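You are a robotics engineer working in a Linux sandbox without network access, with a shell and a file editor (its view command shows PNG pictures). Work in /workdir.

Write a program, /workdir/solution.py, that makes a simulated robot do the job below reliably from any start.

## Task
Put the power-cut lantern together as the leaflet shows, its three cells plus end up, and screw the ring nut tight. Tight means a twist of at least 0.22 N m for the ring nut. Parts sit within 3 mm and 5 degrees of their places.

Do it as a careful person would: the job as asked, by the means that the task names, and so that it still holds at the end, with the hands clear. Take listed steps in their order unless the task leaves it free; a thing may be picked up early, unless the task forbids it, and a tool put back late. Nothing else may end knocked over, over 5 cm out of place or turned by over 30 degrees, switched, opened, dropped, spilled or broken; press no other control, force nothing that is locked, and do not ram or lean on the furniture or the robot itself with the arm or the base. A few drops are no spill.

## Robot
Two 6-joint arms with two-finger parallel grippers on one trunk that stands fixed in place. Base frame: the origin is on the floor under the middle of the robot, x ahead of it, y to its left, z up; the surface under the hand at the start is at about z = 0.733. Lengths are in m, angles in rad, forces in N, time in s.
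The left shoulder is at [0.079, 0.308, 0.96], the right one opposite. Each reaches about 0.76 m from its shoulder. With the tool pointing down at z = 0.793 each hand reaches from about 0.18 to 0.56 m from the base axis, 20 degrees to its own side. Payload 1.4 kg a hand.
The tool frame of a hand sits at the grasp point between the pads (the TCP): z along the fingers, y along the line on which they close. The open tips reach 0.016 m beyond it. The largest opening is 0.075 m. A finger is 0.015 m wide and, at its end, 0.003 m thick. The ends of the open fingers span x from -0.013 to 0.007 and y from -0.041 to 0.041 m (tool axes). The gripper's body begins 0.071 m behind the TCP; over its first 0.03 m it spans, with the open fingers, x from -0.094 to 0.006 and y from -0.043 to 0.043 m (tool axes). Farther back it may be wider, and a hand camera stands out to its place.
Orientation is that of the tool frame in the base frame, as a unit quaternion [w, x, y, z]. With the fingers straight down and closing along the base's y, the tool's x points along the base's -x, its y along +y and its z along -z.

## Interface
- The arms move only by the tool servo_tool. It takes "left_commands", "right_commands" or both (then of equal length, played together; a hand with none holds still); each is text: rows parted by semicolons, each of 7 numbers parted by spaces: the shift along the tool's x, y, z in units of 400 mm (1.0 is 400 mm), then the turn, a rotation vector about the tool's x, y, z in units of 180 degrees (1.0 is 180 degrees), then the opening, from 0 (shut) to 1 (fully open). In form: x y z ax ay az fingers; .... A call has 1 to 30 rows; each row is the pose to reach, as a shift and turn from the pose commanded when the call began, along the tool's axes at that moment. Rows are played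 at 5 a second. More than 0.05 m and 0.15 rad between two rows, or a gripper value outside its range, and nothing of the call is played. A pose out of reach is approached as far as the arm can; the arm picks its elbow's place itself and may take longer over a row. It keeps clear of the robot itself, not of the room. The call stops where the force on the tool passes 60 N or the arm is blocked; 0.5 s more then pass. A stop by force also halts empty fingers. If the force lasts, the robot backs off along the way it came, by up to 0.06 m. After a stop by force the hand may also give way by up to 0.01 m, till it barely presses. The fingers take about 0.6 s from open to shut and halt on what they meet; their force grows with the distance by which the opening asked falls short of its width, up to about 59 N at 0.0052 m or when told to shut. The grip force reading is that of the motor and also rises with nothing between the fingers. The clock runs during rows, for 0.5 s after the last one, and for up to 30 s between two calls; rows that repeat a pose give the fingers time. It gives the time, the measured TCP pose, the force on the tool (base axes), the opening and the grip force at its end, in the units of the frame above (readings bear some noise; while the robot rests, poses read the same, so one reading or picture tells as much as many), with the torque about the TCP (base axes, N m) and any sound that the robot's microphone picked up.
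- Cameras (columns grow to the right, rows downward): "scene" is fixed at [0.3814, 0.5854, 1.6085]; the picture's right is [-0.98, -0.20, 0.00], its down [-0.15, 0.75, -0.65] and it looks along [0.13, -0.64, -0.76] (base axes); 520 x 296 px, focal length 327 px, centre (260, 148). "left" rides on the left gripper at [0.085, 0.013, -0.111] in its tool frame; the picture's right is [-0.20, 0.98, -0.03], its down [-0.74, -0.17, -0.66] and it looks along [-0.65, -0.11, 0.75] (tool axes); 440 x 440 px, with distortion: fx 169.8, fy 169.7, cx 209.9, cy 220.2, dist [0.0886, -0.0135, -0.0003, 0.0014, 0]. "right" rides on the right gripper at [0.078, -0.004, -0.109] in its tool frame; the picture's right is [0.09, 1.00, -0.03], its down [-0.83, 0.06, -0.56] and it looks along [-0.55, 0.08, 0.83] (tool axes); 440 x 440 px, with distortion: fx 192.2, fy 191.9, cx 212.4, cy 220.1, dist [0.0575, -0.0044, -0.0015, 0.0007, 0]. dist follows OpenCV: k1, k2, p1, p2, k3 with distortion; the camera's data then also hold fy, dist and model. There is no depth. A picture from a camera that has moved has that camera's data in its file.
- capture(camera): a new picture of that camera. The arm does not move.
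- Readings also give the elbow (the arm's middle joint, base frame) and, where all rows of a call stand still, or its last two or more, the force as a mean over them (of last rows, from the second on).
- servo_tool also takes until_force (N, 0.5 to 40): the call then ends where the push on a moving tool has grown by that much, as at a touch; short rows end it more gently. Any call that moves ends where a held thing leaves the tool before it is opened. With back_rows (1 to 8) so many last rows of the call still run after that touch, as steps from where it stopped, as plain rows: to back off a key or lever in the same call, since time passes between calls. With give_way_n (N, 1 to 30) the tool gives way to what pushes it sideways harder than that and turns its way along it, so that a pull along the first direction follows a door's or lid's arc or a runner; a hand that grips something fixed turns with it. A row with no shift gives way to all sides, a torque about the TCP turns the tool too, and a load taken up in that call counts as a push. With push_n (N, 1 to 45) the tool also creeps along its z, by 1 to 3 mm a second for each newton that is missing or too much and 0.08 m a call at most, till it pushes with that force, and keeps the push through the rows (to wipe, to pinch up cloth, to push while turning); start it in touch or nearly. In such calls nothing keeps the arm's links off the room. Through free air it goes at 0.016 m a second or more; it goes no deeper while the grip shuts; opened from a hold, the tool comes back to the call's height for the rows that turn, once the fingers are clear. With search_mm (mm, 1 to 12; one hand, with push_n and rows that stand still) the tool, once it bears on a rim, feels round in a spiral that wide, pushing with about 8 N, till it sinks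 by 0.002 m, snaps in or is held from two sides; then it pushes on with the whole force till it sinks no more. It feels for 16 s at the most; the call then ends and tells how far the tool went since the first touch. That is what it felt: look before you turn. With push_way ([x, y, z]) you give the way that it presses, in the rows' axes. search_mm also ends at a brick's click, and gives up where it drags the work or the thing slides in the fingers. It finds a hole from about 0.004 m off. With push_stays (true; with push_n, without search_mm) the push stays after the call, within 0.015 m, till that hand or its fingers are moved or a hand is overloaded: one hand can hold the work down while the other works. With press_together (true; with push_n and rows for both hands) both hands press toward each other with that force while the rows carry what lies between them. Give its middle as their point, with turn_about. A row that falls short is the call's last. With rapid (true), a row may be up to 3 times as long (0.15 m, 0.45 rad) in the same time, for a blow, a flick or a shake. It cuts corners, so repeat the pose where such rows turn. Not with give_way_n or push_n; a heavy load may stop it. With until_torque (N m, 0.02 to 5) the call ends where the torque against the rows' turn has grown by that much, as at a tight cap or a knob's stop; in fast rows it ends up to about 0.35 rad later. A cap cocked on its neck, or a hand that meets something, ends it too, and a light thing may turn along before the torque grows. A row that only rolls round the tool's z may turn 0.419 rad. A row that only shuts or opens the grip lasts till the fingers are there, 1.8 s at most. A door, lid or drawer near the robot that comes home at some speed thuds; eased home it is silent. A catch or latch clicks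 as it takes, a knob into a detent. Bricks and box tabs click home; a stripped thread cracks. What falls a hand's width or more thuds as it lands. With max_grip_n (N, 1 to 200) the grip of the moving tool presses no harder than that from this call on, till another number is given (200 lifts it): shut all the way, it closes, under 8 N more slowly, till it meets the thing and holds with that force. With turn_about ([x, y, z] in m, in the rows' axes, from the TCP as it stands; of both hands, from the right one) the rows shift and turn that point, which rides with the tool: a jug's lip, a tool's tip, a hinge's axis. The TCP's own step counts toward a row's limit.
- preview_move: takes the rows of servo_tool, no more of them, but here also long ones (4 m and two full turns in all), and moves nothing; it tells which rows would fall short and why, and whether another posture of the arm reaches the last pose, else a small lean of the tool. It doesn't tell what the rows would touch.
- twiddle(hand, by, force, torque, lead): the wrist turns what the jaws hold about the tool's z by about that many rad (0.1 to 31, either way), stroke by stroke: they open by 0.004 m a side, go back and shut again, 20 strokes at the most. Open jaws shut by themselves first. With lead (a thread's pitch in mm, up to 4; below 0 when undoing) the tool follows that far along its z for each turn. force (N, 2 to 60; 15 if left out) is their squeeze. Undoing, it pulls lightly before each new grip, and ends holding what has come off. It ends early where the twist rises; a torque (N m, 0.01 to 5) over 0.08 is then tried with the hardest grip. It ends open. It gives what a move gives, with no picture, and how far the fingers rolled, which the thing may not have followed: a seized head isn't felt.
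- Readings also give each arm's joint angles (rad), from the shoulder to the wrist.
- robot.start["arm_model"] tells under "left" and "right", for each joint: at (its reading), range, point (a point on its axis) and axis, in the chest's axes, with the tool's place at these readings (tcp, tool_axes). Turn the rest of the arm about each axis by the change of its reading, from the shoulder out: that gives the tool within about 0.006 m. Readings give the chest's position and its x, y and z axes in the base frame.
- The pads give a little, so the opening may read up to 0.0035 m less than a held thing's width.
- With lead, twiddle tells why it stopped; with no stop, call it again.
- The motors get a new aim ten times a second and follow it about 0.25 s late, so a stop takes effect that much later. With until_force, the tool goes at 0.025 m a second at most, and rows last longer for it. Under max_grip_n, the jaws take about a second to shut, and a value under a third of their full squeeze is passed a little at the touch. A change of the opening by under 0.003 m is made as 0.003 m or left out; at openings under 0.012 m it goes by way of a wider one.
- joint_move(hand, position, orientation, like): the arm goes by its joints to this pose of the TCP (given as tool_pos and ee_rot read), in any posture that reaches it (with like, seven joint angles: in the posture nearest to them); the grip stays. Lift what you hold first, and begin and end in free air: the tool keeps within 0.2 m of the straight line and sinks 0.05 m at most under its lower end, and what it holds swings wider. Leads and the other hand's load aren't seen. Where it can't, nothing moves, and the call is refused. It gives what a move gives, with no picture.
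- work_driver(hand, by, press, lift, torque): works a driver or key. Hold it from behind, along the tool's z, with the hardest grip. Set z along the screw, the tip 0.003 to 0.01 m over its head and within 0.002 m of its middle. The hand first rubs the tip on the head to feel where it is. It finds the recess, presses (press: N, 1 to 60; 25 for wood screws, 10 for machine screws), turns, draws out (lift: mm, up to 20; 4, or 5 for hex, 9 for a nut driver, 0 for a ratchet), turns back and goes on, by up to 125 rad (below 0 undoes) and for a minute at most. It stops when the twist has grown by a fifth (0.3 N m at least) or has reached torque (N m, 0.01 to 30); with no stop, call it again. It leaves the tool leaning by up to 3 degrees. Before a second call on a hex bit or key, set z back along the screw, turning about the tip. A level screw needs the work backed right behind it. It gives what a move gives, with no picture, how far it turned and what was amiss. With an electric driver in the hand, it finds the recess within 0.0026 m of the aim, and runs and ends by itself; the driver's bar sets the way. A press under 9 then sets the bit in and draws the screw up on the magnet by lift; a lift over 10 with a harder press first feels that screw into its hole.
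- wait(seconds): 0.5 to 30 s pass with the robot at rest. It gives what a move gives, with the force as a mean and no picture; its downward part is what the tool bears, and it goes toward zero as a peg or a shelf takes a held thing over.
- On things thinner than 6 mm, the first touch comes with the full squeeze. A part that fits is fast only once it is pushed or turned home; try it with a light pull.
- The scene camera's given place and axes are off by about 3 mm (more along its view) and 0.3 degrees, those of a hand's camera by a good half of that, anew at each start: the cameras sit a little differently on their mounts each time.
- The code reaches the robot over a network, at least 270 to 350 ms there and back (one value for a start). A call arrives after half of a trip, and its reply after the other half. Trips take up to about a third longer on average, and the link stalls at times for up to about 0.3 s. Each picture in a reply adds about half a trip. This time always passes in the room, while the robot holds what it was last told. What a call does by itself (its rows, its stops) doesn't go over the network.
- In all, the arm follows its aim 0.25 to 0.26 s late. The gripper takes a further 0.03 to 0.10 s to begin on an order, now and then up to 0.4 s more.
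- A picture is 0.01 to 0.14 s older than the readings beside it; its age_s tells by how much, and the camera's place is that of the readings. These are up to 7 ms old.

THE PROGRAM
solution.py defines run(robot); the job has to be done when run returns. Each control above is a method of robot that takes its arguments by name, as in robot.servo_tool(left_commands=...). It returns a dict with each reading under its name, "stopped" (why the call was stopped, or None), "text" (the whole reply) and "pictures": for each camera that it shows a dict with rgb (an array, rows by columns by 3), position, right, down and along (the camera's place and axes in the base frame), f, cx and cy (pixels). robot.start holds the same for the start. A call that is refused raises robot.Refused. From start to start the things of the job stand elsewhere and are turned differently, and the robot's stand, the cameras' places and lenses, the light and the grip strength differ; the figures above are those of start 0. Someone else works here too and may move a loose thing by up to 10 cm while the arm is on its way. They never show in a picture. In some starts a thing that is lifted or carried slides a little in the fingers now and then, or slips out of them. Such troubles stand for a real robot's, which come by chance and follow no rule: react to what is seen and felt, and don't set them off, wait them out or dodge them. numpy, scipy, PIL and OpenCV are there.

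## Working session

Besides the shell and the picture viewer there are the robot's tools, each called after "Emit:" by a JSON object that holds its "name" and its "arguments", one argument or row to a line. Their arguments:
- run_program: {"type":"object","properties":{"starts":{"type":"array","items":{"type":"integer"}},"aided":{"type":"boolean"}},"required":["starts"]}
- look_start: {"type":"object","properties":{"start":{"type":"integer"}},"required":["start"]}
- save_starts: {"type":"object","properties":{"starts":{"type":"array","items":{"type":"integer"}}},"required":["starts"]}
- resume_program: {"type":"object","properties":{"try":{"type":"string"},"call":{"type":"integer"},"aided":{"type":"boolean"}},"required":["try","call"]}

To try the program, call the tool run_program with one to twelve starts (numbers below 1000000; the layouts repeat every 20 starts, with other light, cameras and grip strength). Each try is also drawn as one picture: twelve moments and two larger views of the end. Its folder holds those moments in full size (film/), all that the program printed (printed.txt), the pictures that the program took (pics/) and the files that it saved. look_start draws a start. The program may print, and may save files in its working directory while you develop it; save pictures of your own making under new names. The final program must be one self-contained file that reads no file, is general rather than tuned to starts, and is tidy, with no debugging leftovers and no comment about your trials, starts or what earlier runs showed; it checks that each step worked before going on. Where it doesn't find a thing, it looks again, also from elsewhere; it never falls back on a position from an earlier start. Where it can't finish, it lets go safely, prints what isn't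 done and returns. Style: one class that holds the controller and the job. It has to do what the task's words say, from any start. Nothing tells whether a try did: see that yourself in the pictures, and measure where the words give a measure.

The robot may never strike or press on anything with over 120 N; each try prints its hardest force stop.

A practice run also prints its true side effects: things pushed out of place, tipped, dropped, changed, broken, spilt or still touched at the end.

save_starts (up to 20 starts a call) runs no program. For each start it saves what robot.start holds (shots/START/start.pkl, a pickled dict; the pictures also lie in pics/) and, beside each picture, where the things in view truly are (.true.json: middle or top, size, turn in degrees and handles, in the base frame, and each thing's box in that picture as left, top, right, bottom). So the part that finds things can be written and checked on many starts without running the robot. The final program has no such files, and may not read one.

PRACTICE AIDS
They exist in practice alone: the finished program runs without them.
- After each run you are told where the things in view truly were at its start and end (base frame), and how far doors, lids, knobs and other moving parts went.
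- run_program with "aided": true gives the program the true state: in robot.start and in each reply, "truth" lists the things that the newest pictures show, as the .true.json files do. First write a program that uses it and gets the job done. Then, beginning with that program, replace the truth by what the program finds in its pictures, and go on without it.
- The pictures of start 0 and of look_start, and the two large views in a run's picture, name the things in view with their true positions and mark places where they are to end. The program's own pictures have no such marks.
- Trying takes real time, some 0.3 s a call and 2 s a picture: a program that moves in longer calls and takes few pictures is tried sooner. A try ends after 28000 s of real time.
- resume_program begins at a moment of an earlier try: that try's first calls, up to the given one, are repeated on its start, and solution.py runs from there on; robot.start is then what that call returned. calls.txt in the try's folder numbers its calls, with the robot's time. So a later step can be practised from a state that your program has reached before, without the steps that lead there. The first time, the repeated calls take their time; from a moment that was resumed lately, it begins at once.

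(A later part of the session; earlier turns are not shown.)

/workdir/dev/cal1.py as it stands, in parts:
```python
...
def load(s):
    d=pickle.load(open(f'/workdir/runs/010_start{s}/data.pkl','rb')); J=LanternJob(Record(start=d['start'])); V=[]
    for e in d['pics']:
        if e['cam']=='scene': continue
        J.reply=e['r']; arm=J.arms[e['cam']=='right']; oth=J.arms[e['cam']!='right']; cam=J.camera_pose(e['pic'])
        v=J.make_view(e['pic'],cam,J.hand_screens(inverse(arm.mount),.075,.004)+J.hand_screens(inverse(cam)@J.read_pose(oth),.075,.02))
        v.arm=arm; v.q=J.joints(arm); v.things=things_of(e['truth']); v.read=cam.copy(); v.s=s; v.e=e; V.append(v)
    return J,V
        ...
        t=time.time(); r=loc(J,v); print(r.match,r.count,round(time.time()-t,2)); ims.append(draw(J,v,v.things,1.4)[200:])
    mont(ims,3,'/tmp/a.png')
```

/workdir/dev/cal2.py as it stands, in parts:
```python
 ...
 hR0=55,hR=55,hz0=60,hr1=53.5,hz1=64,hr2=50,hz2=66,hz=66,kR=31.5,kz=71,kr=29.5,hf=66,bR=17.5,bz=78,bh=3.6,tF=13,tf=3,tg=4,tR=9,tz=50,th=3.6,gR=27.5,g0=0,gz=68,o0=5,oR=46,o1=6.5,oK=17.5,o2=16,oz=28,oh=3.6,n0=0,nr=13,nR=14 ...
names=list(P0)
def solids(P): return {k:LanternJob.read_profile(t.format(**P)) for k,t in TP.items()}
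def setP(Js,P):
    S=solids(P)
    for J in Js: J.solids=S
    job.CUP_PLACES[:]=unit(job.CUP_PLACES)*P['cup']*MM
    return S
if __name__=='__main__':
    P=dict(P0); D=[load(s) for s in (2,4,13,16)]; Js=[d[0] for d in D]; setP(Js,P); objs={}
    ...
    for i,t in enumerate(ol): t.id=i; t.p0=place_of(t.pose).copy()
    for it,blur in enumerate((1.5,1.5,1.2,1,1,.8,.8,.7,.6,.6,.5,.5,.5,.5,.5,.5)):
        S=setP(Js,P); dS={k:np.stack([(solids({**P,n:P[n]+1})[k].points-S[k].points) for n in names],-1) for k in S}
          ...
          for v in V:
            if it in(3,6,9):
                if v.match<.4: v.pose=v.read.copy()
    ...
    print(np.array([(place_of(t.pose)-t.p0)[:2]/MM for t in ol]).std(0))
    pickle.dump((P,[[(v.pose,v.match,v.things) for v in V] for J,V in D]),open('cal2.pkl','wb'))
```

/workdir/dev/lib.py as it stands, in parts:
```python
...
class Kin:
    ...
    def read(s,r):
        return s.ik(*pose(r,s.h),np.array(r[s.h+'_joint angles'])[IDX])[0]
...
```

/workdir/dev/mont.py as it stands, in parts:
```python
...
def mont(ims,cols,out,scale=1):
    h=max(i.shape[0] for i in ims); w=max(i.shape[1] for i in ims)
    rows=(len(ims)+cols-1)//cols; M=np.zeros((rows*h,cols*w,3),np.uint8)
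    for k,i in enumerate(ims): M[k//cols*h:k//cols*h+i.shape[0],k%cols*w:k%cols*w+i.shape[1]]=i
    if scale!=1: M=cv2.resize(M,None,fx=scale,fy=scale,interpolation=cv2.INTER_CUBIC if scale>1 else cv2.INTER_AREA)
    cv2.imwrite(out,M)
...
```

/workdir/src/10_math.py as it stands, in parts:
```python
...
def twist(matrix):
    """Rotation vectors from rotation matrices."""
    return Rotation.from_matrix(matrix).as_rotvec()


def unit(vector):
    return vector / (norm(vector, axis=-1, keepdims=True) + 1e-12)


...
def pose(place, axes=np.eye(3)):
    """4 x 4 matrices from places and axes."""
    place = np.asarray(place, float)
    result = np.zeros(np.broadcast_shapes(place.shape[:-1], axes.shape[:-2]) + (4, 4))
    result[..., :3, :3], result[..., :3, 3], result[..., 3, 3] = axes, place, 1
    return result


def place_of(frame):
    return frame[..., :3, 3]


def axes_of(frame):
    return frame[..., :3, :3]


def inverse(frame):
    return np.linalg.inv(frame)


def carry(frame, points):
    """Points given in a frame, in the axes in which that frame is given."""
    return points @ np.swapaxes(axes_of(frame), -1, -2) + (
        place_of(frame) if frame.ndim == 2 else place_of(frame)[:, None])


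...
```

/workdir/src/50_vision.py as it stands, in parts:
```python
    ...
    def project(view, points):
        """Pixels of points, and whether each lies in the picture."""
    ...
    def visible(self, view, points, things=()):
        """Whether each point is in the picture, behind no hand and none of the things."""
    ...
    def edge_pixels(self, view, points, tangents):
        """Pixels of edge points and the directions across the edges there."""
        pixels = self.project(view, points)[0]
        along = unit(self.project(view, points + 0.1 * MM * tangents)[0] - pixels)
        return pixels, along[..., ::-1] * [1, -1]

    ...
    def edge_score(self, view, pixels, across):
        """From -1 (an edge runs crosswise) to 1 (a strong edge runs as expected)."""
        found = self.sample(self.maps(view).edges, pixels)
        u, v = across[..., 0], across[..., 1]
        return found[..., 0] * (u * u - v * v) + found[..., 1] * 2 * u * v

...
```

```bash
cd /workdir/dev; cat > cal3.py <<'E'
from cal2 import *
def loadall():
    P,X_=pickle.load(open('cal2.pkl','rb')); D=[load(s) for s in (2,4,13,16)]
    for (J,V),x in zip(D,X_):
        for v,(p,m,t) in zip(V,x): v.pose,v.match,v.things=p,m,t; v.J=J
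    return P,D
if __name__=='__main__':
    P,D=loadall(); setP([d[0] for d in D],P); ims=[]
    for kind,R,Hh,z0 in(('base',60,34,-3),('housing',60,83,46),('housing',60,34,-3),('hood',60,34,-3),('cell',60,70,33),('nut',60,40,3)):
        rs=np.arange(.25,R,.5)*MM; zs=np.arange(z0,Hh,.5)*MM; an=np.arange(36)*10*DEG
        RR,ZZ,AA=np.meshgrid(rs,zs,an); acc=np.zeros(RR.shape[:2]); cnt=acc.copy()
        C=sorted([(norm(place_of(t.pose)-place_of(v.pose)),id(v),id(t),v,t) for J,V in D for v in V if v.match>.4 for t in v.things if t.kind==kind and J.visible(v,place_of(t.pose)[None]+Z*.02)[0]])[:30]
        for _,_,_,v,t in C:
            J=v.J; pts=carry(t.pose,np.stack([RR*np.cos(AA),RR*np.sin(AA),ZZ],-1).reshape(-1,3)); tan=np.stack([-np.sin(AA),np.cos(AA),0*AA],-1).reshape(-1,3)@axes_of(t.pose).T
            px,ac=J.edge_pixels(v,pts,tan); e=unit(carry(inverse(t.pose),place_of(v.pose))[:2]); ok=J.project(v,pts)[1].reshape(RR.shape)&(np.cos(AA)*e[0]+np.sin(AA)*e[1]>-.3)
            acc+=(J.edge_score(v,px.reshape(-1,36,2),ac.reshape(-1,36,2)).reshape(RR.shape)**3*ok).sum(2); cnt+=ok.sum(2)
        m=acc/cnt; im=cv2.applyColorMap(cv2.resize((np.clip(m/m.max(),0,1)**.7*255).astype(np.uint8)[::-1],None,fx=6,fy=6,interpolation=cv2.INTER_CUBIC),cv2.COLORMAP_VIRIDIS)
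        f=lambda r,z:(int(r*12),int((Hh-.25-z)*12))
        for r in range(0,R,5): cv2.putText(im,str(r),f(r,z0+.5),0,.35,(255,255,255))
        for z in range(0,Hh,5):
            cv2.putText(im,str(z),f(0,z),0,.35,(255,255,255))
            for r in range(0,R,5): cv2.circle(im,f(r,z),1,(255,255,255))
        cv2.polylines(im,[np.array([f(*p/MM) for p in J.solids['plate' if kind=='base' else kind].points])],False,(0,0,255)); ims.append(im)
    mont(ims,2,'/tmp/a.png')
E
export OMP_NUM_THREADS=1; time timeout 570 python3 cal3.py
```

```text
real	0m20.260s
user	0m18.978s
sys	0m1.314s
```

View /tmp/a.png

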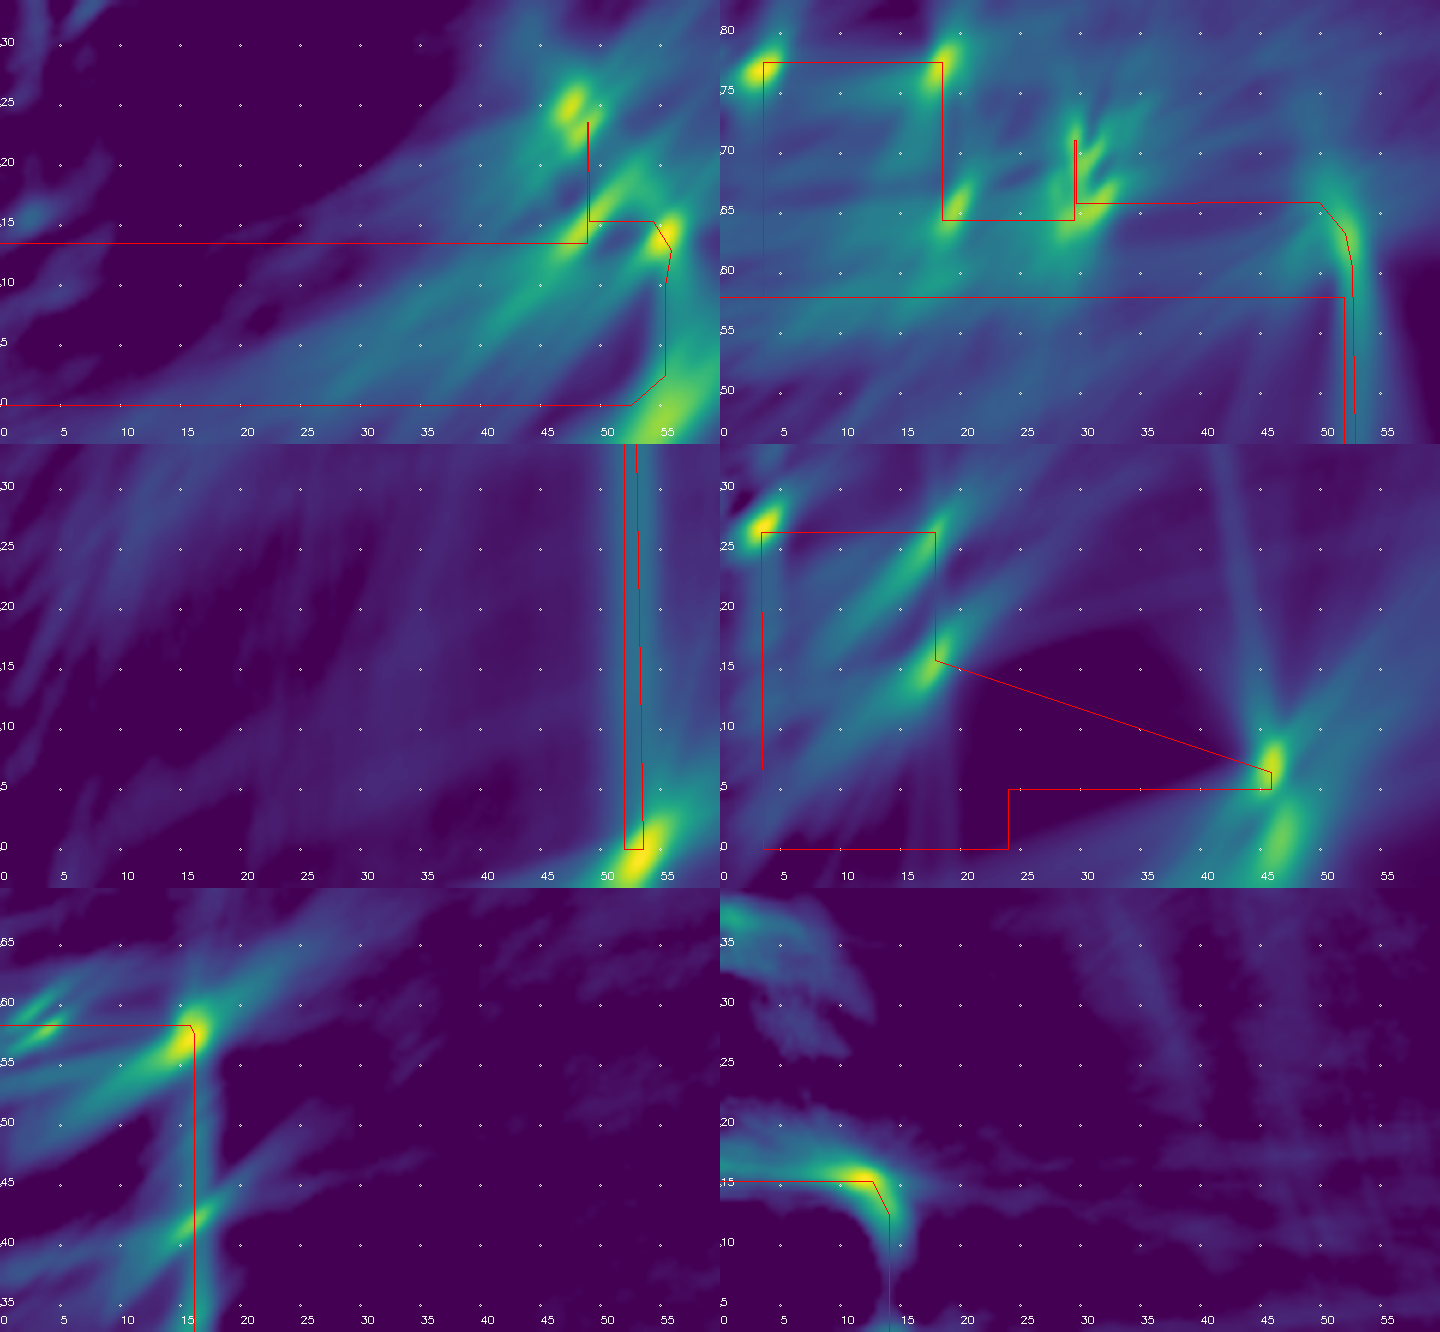

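```bash
cd /workdir/dev; export OMP_NUM_THREADS=1; sed -i 's/^names=list(P0)/P0.update(pR0=55,pz0=1,pz1=13.5,pr2=55.3,pz2=15.3,pr3=53.5,pz=16,lR=49.7,lRt=49.5,lz=24,lr=47.5,fz=16,cz=30,cf=16.2,cR=19,cr=17.3,cr0=17.3,dr=8,eR=16.3,ey=42,em=57.8,ez=58.8,hR0=53,hR=53,hz0=61,hr1=51.7,hz1=64.5,hr2=48,kR=31,kz=70,kr=28.5,bR=19,o0=6,o1=8,oK=18,oz=27.5,n2=14,n3=16,nr=12.5,n1=1.5,cup=27,tR=9.5)\nnames=list(P0)/; s/enumerate((1.5,1.5,1.2,1,1,.8,.8,.7,.6,.6,.5,.5,.5,.5,.5,.5))/enumerate((1,1,.8,.8,.7,.6,.6,.5,.5,.5,.5))/; s/it in(3,6,9)/it in(3,)/' cal2.py; time timeout 570 python3 cal2.py
cat > cal4.py <<'E'
from cal3 import *
P,D=loadall(); out=[]
for J,V in D:
    for arm in J.arms:
        W=[v for v in V if v.arm is arm and v.match>.45]
        E=[]
        for v in W:
            t=v.pose@inverse(arm.mount); r=v.read@inverse(arm.mount); e=inverse(r)@t
            E.append(np.r_[place_of(e)/MM,twist(axes_of(e))/DEG,(place_of(t)-place_of(r))/MM,twist(axes_of(t)@axes_of(r).T)/DEG])
        E=np.array(E); print(W[0].s,arm.name,len(W),'tool|world mean',E.mean(0),'\n          std',E.std(0))
        out.append((arm,np.array([v.q for v in W]),np.array([v.pose@inverse(arm.mount) for v in W]),np.array([v.read@inverse(arm.mount) for v in W]),np.array([[-arm.side*j[0],j[1],j[2],j[3],arm.side*(j[4]-np.pi/2),-arm.side*j[5]] for j in [v.e['qc'][arm.name] for v in W]])))
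pickle.dump(out,open('cal4.pkl','wb'))
E
python3 cal4.py
```

```text
0 208 0.748 | 1 208 0.774 | 2 208 0.739 | 3 208 0.746 | 4 208 0.721 | 5 208 0.682 | 6 208 0.684 | 7 208 0.641 | 8 208 0.646 | 9 208 0.652 | 10 208 0.623 | 
{'pR0': 53.4, 'pR': 55.6, 'pz0': 2.8, 'pz1': 13.9, 'pr2': 54.7, 'pz2': 15.2, 'pr3': 53.5, 'pz': 15.6, 'lR': 49.2, 'lRt': 49.1, 'lz': 24.3, 'lr': 47.7, 'fz': 14.6, 'rr': 2.8, 'cR': 18.8, 'cz': 30.5, 'cr': 17.4, 'cr0': 16.9, 'cf': 15.9, 'dr': 7.9, 'eR': 16.2, 'ey': 42.0, 'em': 57.6, 'et': 15.9, 'ez': 58.4, 'hR0': 53.5, 'hR': 52.6, 'hz0': 61.6, 'hr1': 51.8, 'hz1': 63.9, 'hr2': 47.9, 'hz2': 65.7, 'hz': 65.2, 'kR': 30.6, 'kz': 69.9, 'kr': 30.0, 'hf': 64.7, 'bR': 18.7, 'bz': 77.7, 'bh': 3.6, 'tF': 12.9, 'tf': 3.0, 'tg': 4.0, 'tR': 9.5, 'tz': 49.7, 'th': 3.3, 'gR': 27.9, 'g0': -0.3, 'gz': 67.8, 'o0': 6.8, 'oR': 46.0, 'o1': 7.4, 'oK': 18.0, 'o2': 16.0, 'oz': 26.7, 'oh': 3.4, 'n0': 0.3, 'nr': 12.6, 'nR': 14.1, 'n1': 1.8, 'n2': 12.9, 'n3': 15.6, 'cup': 27.6}
[0.07 0.06]
2 left 25 tool|world mean [-2.41  0.33  0.98 -0.9   0.41  5.72  1.46 -3.07  0.32  2.87 -2.1  -4.33] 
          std [2.46 2.19 1.84 0.26 0.79 0.14 2.07 2.08 0.91 1.01 1.14 0.8 ]
2 right 27 tool|world mean [ 1.6  -0.66  0.78  0.27  1.02 -1.19  0.43 -1.73 -1.34 -1.67  0.25  0.8 ] 
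          std [2.15 1.79 1.71 0.67 0.83 0.52 1.53 1.96 1.8  0.51 0.34 0.3 ]
4 left 27 tool|world mean [ 1.82  1.95  3.03  0.55  0.73  0.11  0.95  2.04 -3.37  0.09  1.04 -0.32] 
          std [1.22 2.02 2.41 0.53 0.41 0.47 1.38 2.43 1.86 0.42 0.25 0.31]
4 right 27 tool|world mean [-4.66 -0.38 -1.33  1.21 -1.37 -1.58  0.73  3.84  3.29  0.29 -3.17  0.69] 
          std [3.59 2.46 2.84 1.64 1.21 1.2  2.02 2.81 3.53 0.61 0.58 0.33]
13 left 27 tool|world mean [ 1.15 -1.11  2.96 -1.69  0.54  2.2  -0.33 -1.63 -3.26  2.52 -1.53 -0.72] 
          std [1.85 1.45 1.58 0.34 1.22 0.2  1.04 1.57 1.54 0.17 0.44 0.46]
13 right 19 tool|world mean [  9.89  -4.19   7.64  -3.3    4.42  -2.39  -0.51  -6.27 -10.77  -2.31   5.96   3.5 ] 
          std [6.81 6.84 6.02 3.31 2.71 1.76 5.79 7.15 7.95 1.82 0.83 0.64]
16 left 27 tool|world mean [ 4.63  3.23  0.32 -0.13  1.95  1.36  0.03  4.95 -2.56  2.    1.42 -1.19] 
          std [3.19 2.9  2.06 1.23 0.94 0.53 1.74 3.02 3.39 0.68 0.48 0.44]
16 right 27 tool|world mean [-3.96 -0.36 -1.12  1.27 -0.36 -1.15  0.95  3.02  2.75 -0.32 -1.96  0.34] 
          std [1.83 1.98 1.45 0.61 0.81 0.39 1.43 2.09 1.56 0.19 0.25 0.3 ]
real	2m15.242s
user	2m15.293s
sys	0m1.557s
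```

```bash
cd /workdir; ls -la . src dev; wc -l src/*.py dev/*.py
```

```text
.:
total 40
drwxr-xr-x  8 agent agent 4096 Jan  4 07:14 .
drwxr-xr-x 22 root  root  4096 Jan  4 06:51 ..
drwxr-xr-x  3 agent agent 4096 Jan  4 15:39 dev
drwxr-xr-x  2 agent agent 4096 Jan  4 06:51 pics
drwxr-xr-x 16 agent agent 4096 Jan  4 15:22 runs
drwxr-xr-x 42 agent agent 4096 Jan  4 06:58 shots
-rw-r--r--  1 agent agent  818 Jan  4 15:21 solution.py
drwxr-xr-x  2 agent agent 4096 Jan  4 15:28 src
drwxr-xr-x  3 agent agent 4096 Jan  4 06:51 start0

dev:
total 260
drwxr-xr-x 3 agent agent  4096 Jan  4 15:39 .
drwxr-xr-x 8 agent agent  4096 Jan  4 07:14 ..
drwxr-xr-x 2 agent agent  4096 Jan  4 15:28 __pycache__
-rwxr-xr-x 1 agent agent    85 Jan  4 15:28 build.sh
-rw-r--r-- 1 agent agent  1271 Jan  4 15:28 cal1.py
-rw-r--r-- 1 agent agent 63128 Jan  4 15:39 cal2.pkl
-rw-r--r-- 1 agent agent  5303 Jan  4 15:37 cal2.py
-rw-r--r-- 1 agent agent  1970 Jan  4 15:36 cal3.py
-rw-r--r-- 1 agent agent 78133 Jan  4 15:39 cal4.pkl
-rw-r--r-- 1 agent agent   806 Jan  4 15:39 cal4.py
-rw-r--r-- 1 agent agent 17162 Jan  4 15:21 calposes.pkl
-rw-r--r-- 1 agent agent  1383 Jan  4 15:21 calposes.py
-rw-r--r-- 1 agent agent 23519 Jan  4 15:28 job.py
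-rw-r--r-- 1 agent agent  1135 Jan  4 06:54 kin.py
-rw-r--r-- 1 agent agent  2841 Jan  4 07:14 kin2.py
-rw-r--r-- 1 agent agent  5192 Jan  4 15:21 lib.py
-rw-r--r-- 1 agent agent  1122 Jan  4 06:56 mont.py
-rw-r--r-- 1 agent agent  1174 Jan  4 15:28 off.py
-rw-r--r-- 1 agent agent  1107 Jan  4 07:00 plot.py
-rw-r--r-- 1 agent agent   339 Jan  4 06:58 truth.py

src:
total 40
drwxr-xr-x 2 agent agent  4096 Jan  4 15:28 .
drwxr-xr-x 8 agent agent  4096 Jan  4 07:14 ..
-rw-r--r-- 1 agent agent  2442 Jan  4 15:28 00_head.py
-rw-r--r-- 1 agent agent  1502 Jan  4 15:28 10_math.py
-rw-r--r-- 1 agent agent   734 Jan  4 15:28 20_init.py
-rw-r--r-- 1 agent agent  3412 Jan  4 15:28 30_kin.py
-rw-r--r-- 1 agent agent 15429 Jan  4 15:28 50_vision.py
   49 src/00_head.py
   56 src/10_math.py
   18 src/20_init.py
   59 src/30_kin.py
  264 src/50_vision.py
   23 dev/cal1.py
   65 dev/cal2.py
   24 dev/cal3.py
   12 dev/cal4.py
   23 dev/calposes.py
  446 dev/job.py
   26 dev/kin.py
   46 dev/kin2.py
   98 dev/lib.py
   19 dev/mont.py
   24 dev/off.py
   17 dev/plot.py
    8 dev/truth.py
 1277 total
```

```bash
cd /workdir; cat src/00_head.py src/10_math.py src/20_init.py src/30_kin.py
```

```text
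"""Put the power-cut lantern together: cells, housing, light tower, globe, hood and ring nut.

Every part is a turned shape whose outline is fitted to the edges in the pictures. The hands
are steered by what their cameras see, since the arms' own readings are some millimetres and
degrees off. Lengths are in metres and angles in radians, unless a name says otherwise.
"""
from types import SimpleNamespace as Record

import cv2
import numpy as np
from numpy.linalg import norm
from scipy.spatial import ConvexHull
from scipy.spatial.transform import Rotation

MM = 0.001
DEG = np.pi / 180
X, Y, Z = np.eye(3)

# The arm. Its joints are: swing, shoulder, elbow, wrist pitch, wrist yaw and roll.
ARM_ROOT = np.array([0.06, 0.3, 0.9602])
SHOULDER, UPPER_ARM, WRIST = 0.02, 0.264, 0.074
FOREARM, FOREARM_BEND = np.hypot(0.245, 0.06), np.arctan2(0.06, 0.245)
WRIST_TO_TCP = np.array([0.044, 0.0, 0.1663])
TOOL_AHEAD = np.array([-Z, Y, X]).T
TOOL_DOWN = np.array([-X, Y, -Z]).T
JOINT_LOW = np.array([-1.7, -1.0, 0.36, -1.46, -1.42, -1.98])
JOINT_HIGH = np.array([1.7, 1.95, 2.85, 1.46, 1.42, 1.98])
# A joint rests this far behind its command, and sinks this far under the arm's weight.
JOINT_LAG = np.array([6.7, 26.0, 17.5, 25.5, 19.0, 14.5]) / 1000
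JOINT_SAG = np.array([0.0, 3.5, 4.0, 0.5, 0.0, 0.0]) / 1000

# Profiles of the parts in mm: "radius height colour" for each corner, from the foot outward
# and up. The colour is that of the face that begins there; a capital marks a visible edge.
# g: green, k: black, m: metal, r: red, y: yellow, w: white, c: clear.
PROFILES = {
    "plate": "0 0 g, 56 0 g, 56 10 g, 55.3 11.4 g, 54 12 g, 50 12 G, 50 19 G, 48 19 G, 48 12 G, 0 12 g",
    "rod": "3 12 m, 3 183 m, 2 184 m, 0 184 m",
    "cup": "19.5 12 K, 19.5 26 k, 17.8 26 k, 17.8 12.1 G, 9 12.1 M, 0 12.1 m",
    "cell": "0 0 r, 16.5 0 r, 16.5 43 Y, 16.5 58.5 M, 16 59.5 m, 0 59.5 m",
    "housing": "0 60 g, 52 60 g, 52 0 g, 55 0 g, 55 60 g, 53.5 64 g, 50 66 g, 31.5 66 G, 31.5 71 G,"
               "29.5 71 G, 29.5 66 g, 17.5 66 G, 17.5 78 G, 3.6 78 K, 3.6 60 k",
    "tower": "3.6 0 w, 13 0 w, 13 3 w, 9 4 w, 9 50 W, 3.6 50 K, 3.6 0 k",
    "globe": "27.5 0 C, 27.5 68 C",
    "hood": "3.6 0 g, 24 0 g, 24 5 g, 46 5 g, 46 6.5 g, 17.5 16 G, 17.5 28 G, 3.6 28 K, 3.6 0 k",
    "nut": "0 0 k, 13 0 k, 14 1 k, 14 13 k, 13 14 k, 0 14 k",
}
CUP_PLACES = 26 * MM * np.array([[np.cos(a), np.sin(a), 0] for a in np.array([90, 210, 330]) * DEG])


def turn(vector):
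    """Rotation matrices from rotation vectors."""
    return Rotation.from_rotvec(vector).as_matrix()


def spin(axis, angle):
    """Rotation matrices about one axis."""
    return turn(np.multiply.outer(angle, axis))


def twist(matrix):
    """Rotation vectors from rotation matrices."""
    return Rotation.from_matrix(matrix).as_rotvec()


def unit(vector):
    return vector / (norm(vector, axis=-1, keepdims=True) + 1e-12)


def aim(yaw, tilt):
    """Tool axes with the fingers leaning out from straight down by tilt, toward yaw."""
    return spin(Z, yaw) @ spin(Y, -tilt) @ TOOL_DOWN


def pose(place, axes=np.eye(3)):
    """4 x 4 matrices from places and axes."""
    place = np.asarray(place, float)
    result = np.zeros(np.broadcast_shapes(place.shape[:-1], axes.shape[:-2]) + (4, 4))
    result[..., :3, :3], result[..., :3, 3], result[..., 3, 3] = axes, place, 1
    return result


def place_of(frame):
    return frame[..., :3, 3]


def axes_of(frame):
    return frame[..., :3, :3]


def inverse(frame):
    return np.linalg.inv(frame)


def carry(frame, points):
    """Points given in a frame, in the axes in which that frame is given."""
    return points @ np.swapaxes(axes_of(frame), -1, -2) + (
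        place_of(frame) if frame.ndim == 2 else place_of(frame)[:, None])


def nudge(step, pivot):
    """The motion made of a shift step[:3] and a turn step[3:] about pivot."""
    axes = turn(step[3:])
    return pose(pivot + step[:3] - axes @ pivot, axes)


class LanternJob:
    """The controller of both arms and the job that it does."""

    def __init__(self, robot):
        self.robot = robot
        self.reply = robot.start
        self.solids = {name: self.read_profile(text) for name, text in PROFILES.items()}
        self.things = []
        self.table = 0.73
        self.arms = [self.make_arm("left", 1), self.make_arm("right", -1)]

    def make_arm(self, name, side):
        arm = Record(name=name, side=side, opening=1.0, held=None, grip=None,
                     flaws=np.zeros(16), sightings=[], trim=np.zeros(6))
        arm.command = self.joints(arm)
        arm.mount = inverse(self.read_pose(arm)) @ self.camera_pose(self.reply["pictures"][name])
        return arm

    # ---------------------------------------------------------------- kinematics

    @staticmethod
    def chain(arm, joints):
        """The tool's pose, and the places of shoulder, elbow and the two wrist centres."""
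        swing, shoulder, elbow, pitch, yaw, roll = np.asarray(joints).T
        slope = shoulder + elbow + pitch - np.pi / 2
        fore = shoulder + elbow - FOREARM_BEND
        out = np.cumsum([SHOULDER + 0 * swing, UPPER_ARM * np.sin(shoulder),
                         FOREARM * np.sin(fore), WRIST * np.cos(slope)], 0)
        up = np.cumsum([0 * swing, UPPER_ARM * np.cos(shoulder),
                        FOREARM * np.cos(fore), -WRIST * np.sin(slope)], 0)
        links = ARM_ROOT * [1, arm.side, 1] + np.stack(
            [out * np.cos(swing), out * np.sin(swing), up], -1)
        axes = spin(Z, swing) @ spin(Y, slope) @ spin(Z, yaw) @ spin(X, roll) @ TOOL_AHEAD
        return pose(links[3] + axes @ WRIST_TO_TCP, axes), links

    @staticmethod
    def unchain(arm, tool):
        """The joint angles at which the tool reads this pose; nan beyond reach."""
        centre = place_of(tool) - axes_of(tool) @ WRIST_TO_TCP - ARM_ROOT * [1, arm.side, 1]
        swing = np.arctan2(centre[..., 1], centre[..., 0])
        rest = spin(Z, -swing) @ axes_of(tool) @ TOOL_AHEAD.T
        slope = (np.arctan2(-rest[..., 2, 0], rest[..., 0, 0]) + 2) % (2 * np.pi) - 2
        yaw = np.arcsin(np.clip(rest[..., 1, 0], -1, 1))
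        roll = np.arctan2(-rest[..., 1, 2], rest[..., 1, 1])
        out = np.hypot(centre[..., 0], centre[..., 1]) - SHOULDER - WRIST * np.cos(slope)
        up = centre[..., 2] + WRIST * np.sin(slope)
        cosine = (out ** 2 + up ** 2 - UPPER_ARM ** 2 - FOREARM ** 2) / (2 * UPPER_ARM * FOREARM)
        fold = np.arccos(np.clip(cosine, -1, 1))
        shoulder = np.arctan2(out, up) - np.arctan2(FOREARM * np.sin(fold),
                                                    UPPER_ARM + FOREARM * np.cos(fold))
        elbow = fold + FOREARM_BEND
        return np.stack([swing, shoulder, elbow, slope + np.pi / 2 - shoulder - elbow, yaw, roll], -1)

    def read_pose(self, arm):
        w, x, y, z = self.reply[arm.name + "_ee_rot"]
        return pose(self.reply[arm.name + "_tool_pos"], Rotation.from_quat([x, y, z, w]).as_matrix())

    def jacobian(self, arm, joints):
        """How the tool shifts and turns with each joint."""
        tools = self.chain(arm, joints + 1e-5 * np.eye(7, 6))[0]
        return np.hstack([place_of(tools[:6]) - place_of(tools[6]),
                          twist(axes_of(tools[:6]) @ axes_of(tools[6]).T)]).T / 1e-5

    def joints(self, arm):
        """The joint angles as read, sharpened by the finer reading of the tool's pose."""
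        swing, shoulder, _, elbow, pitch, yaw, roll = self.reply[arm.name + "_joint angles"]
        joints = np.array([-arm.side * swing, shoulder, elbow, pitch,
                           arm.side * (yaw - np.pi / 2), -arm.side * roll])
        read, tool = self.read_pose(arm), self.chain(arm, joints)[0]
        weight = np.array([10, 10, 10, 1, 1, 1])
        miss = weight * np.r_[place_of(read) - place_of(tool), twist(axes_of(read) @ axes_of(tool).T)]
        slopes = weight[:, None] * self.jacobian(arm, joints)
        return joints + np.linalg.solve(slopes.T @ slopes + np.eye(6), slopes.T @ miss)

    def width(self, arm):
        return self.reply[arm.name + "_width"]
```

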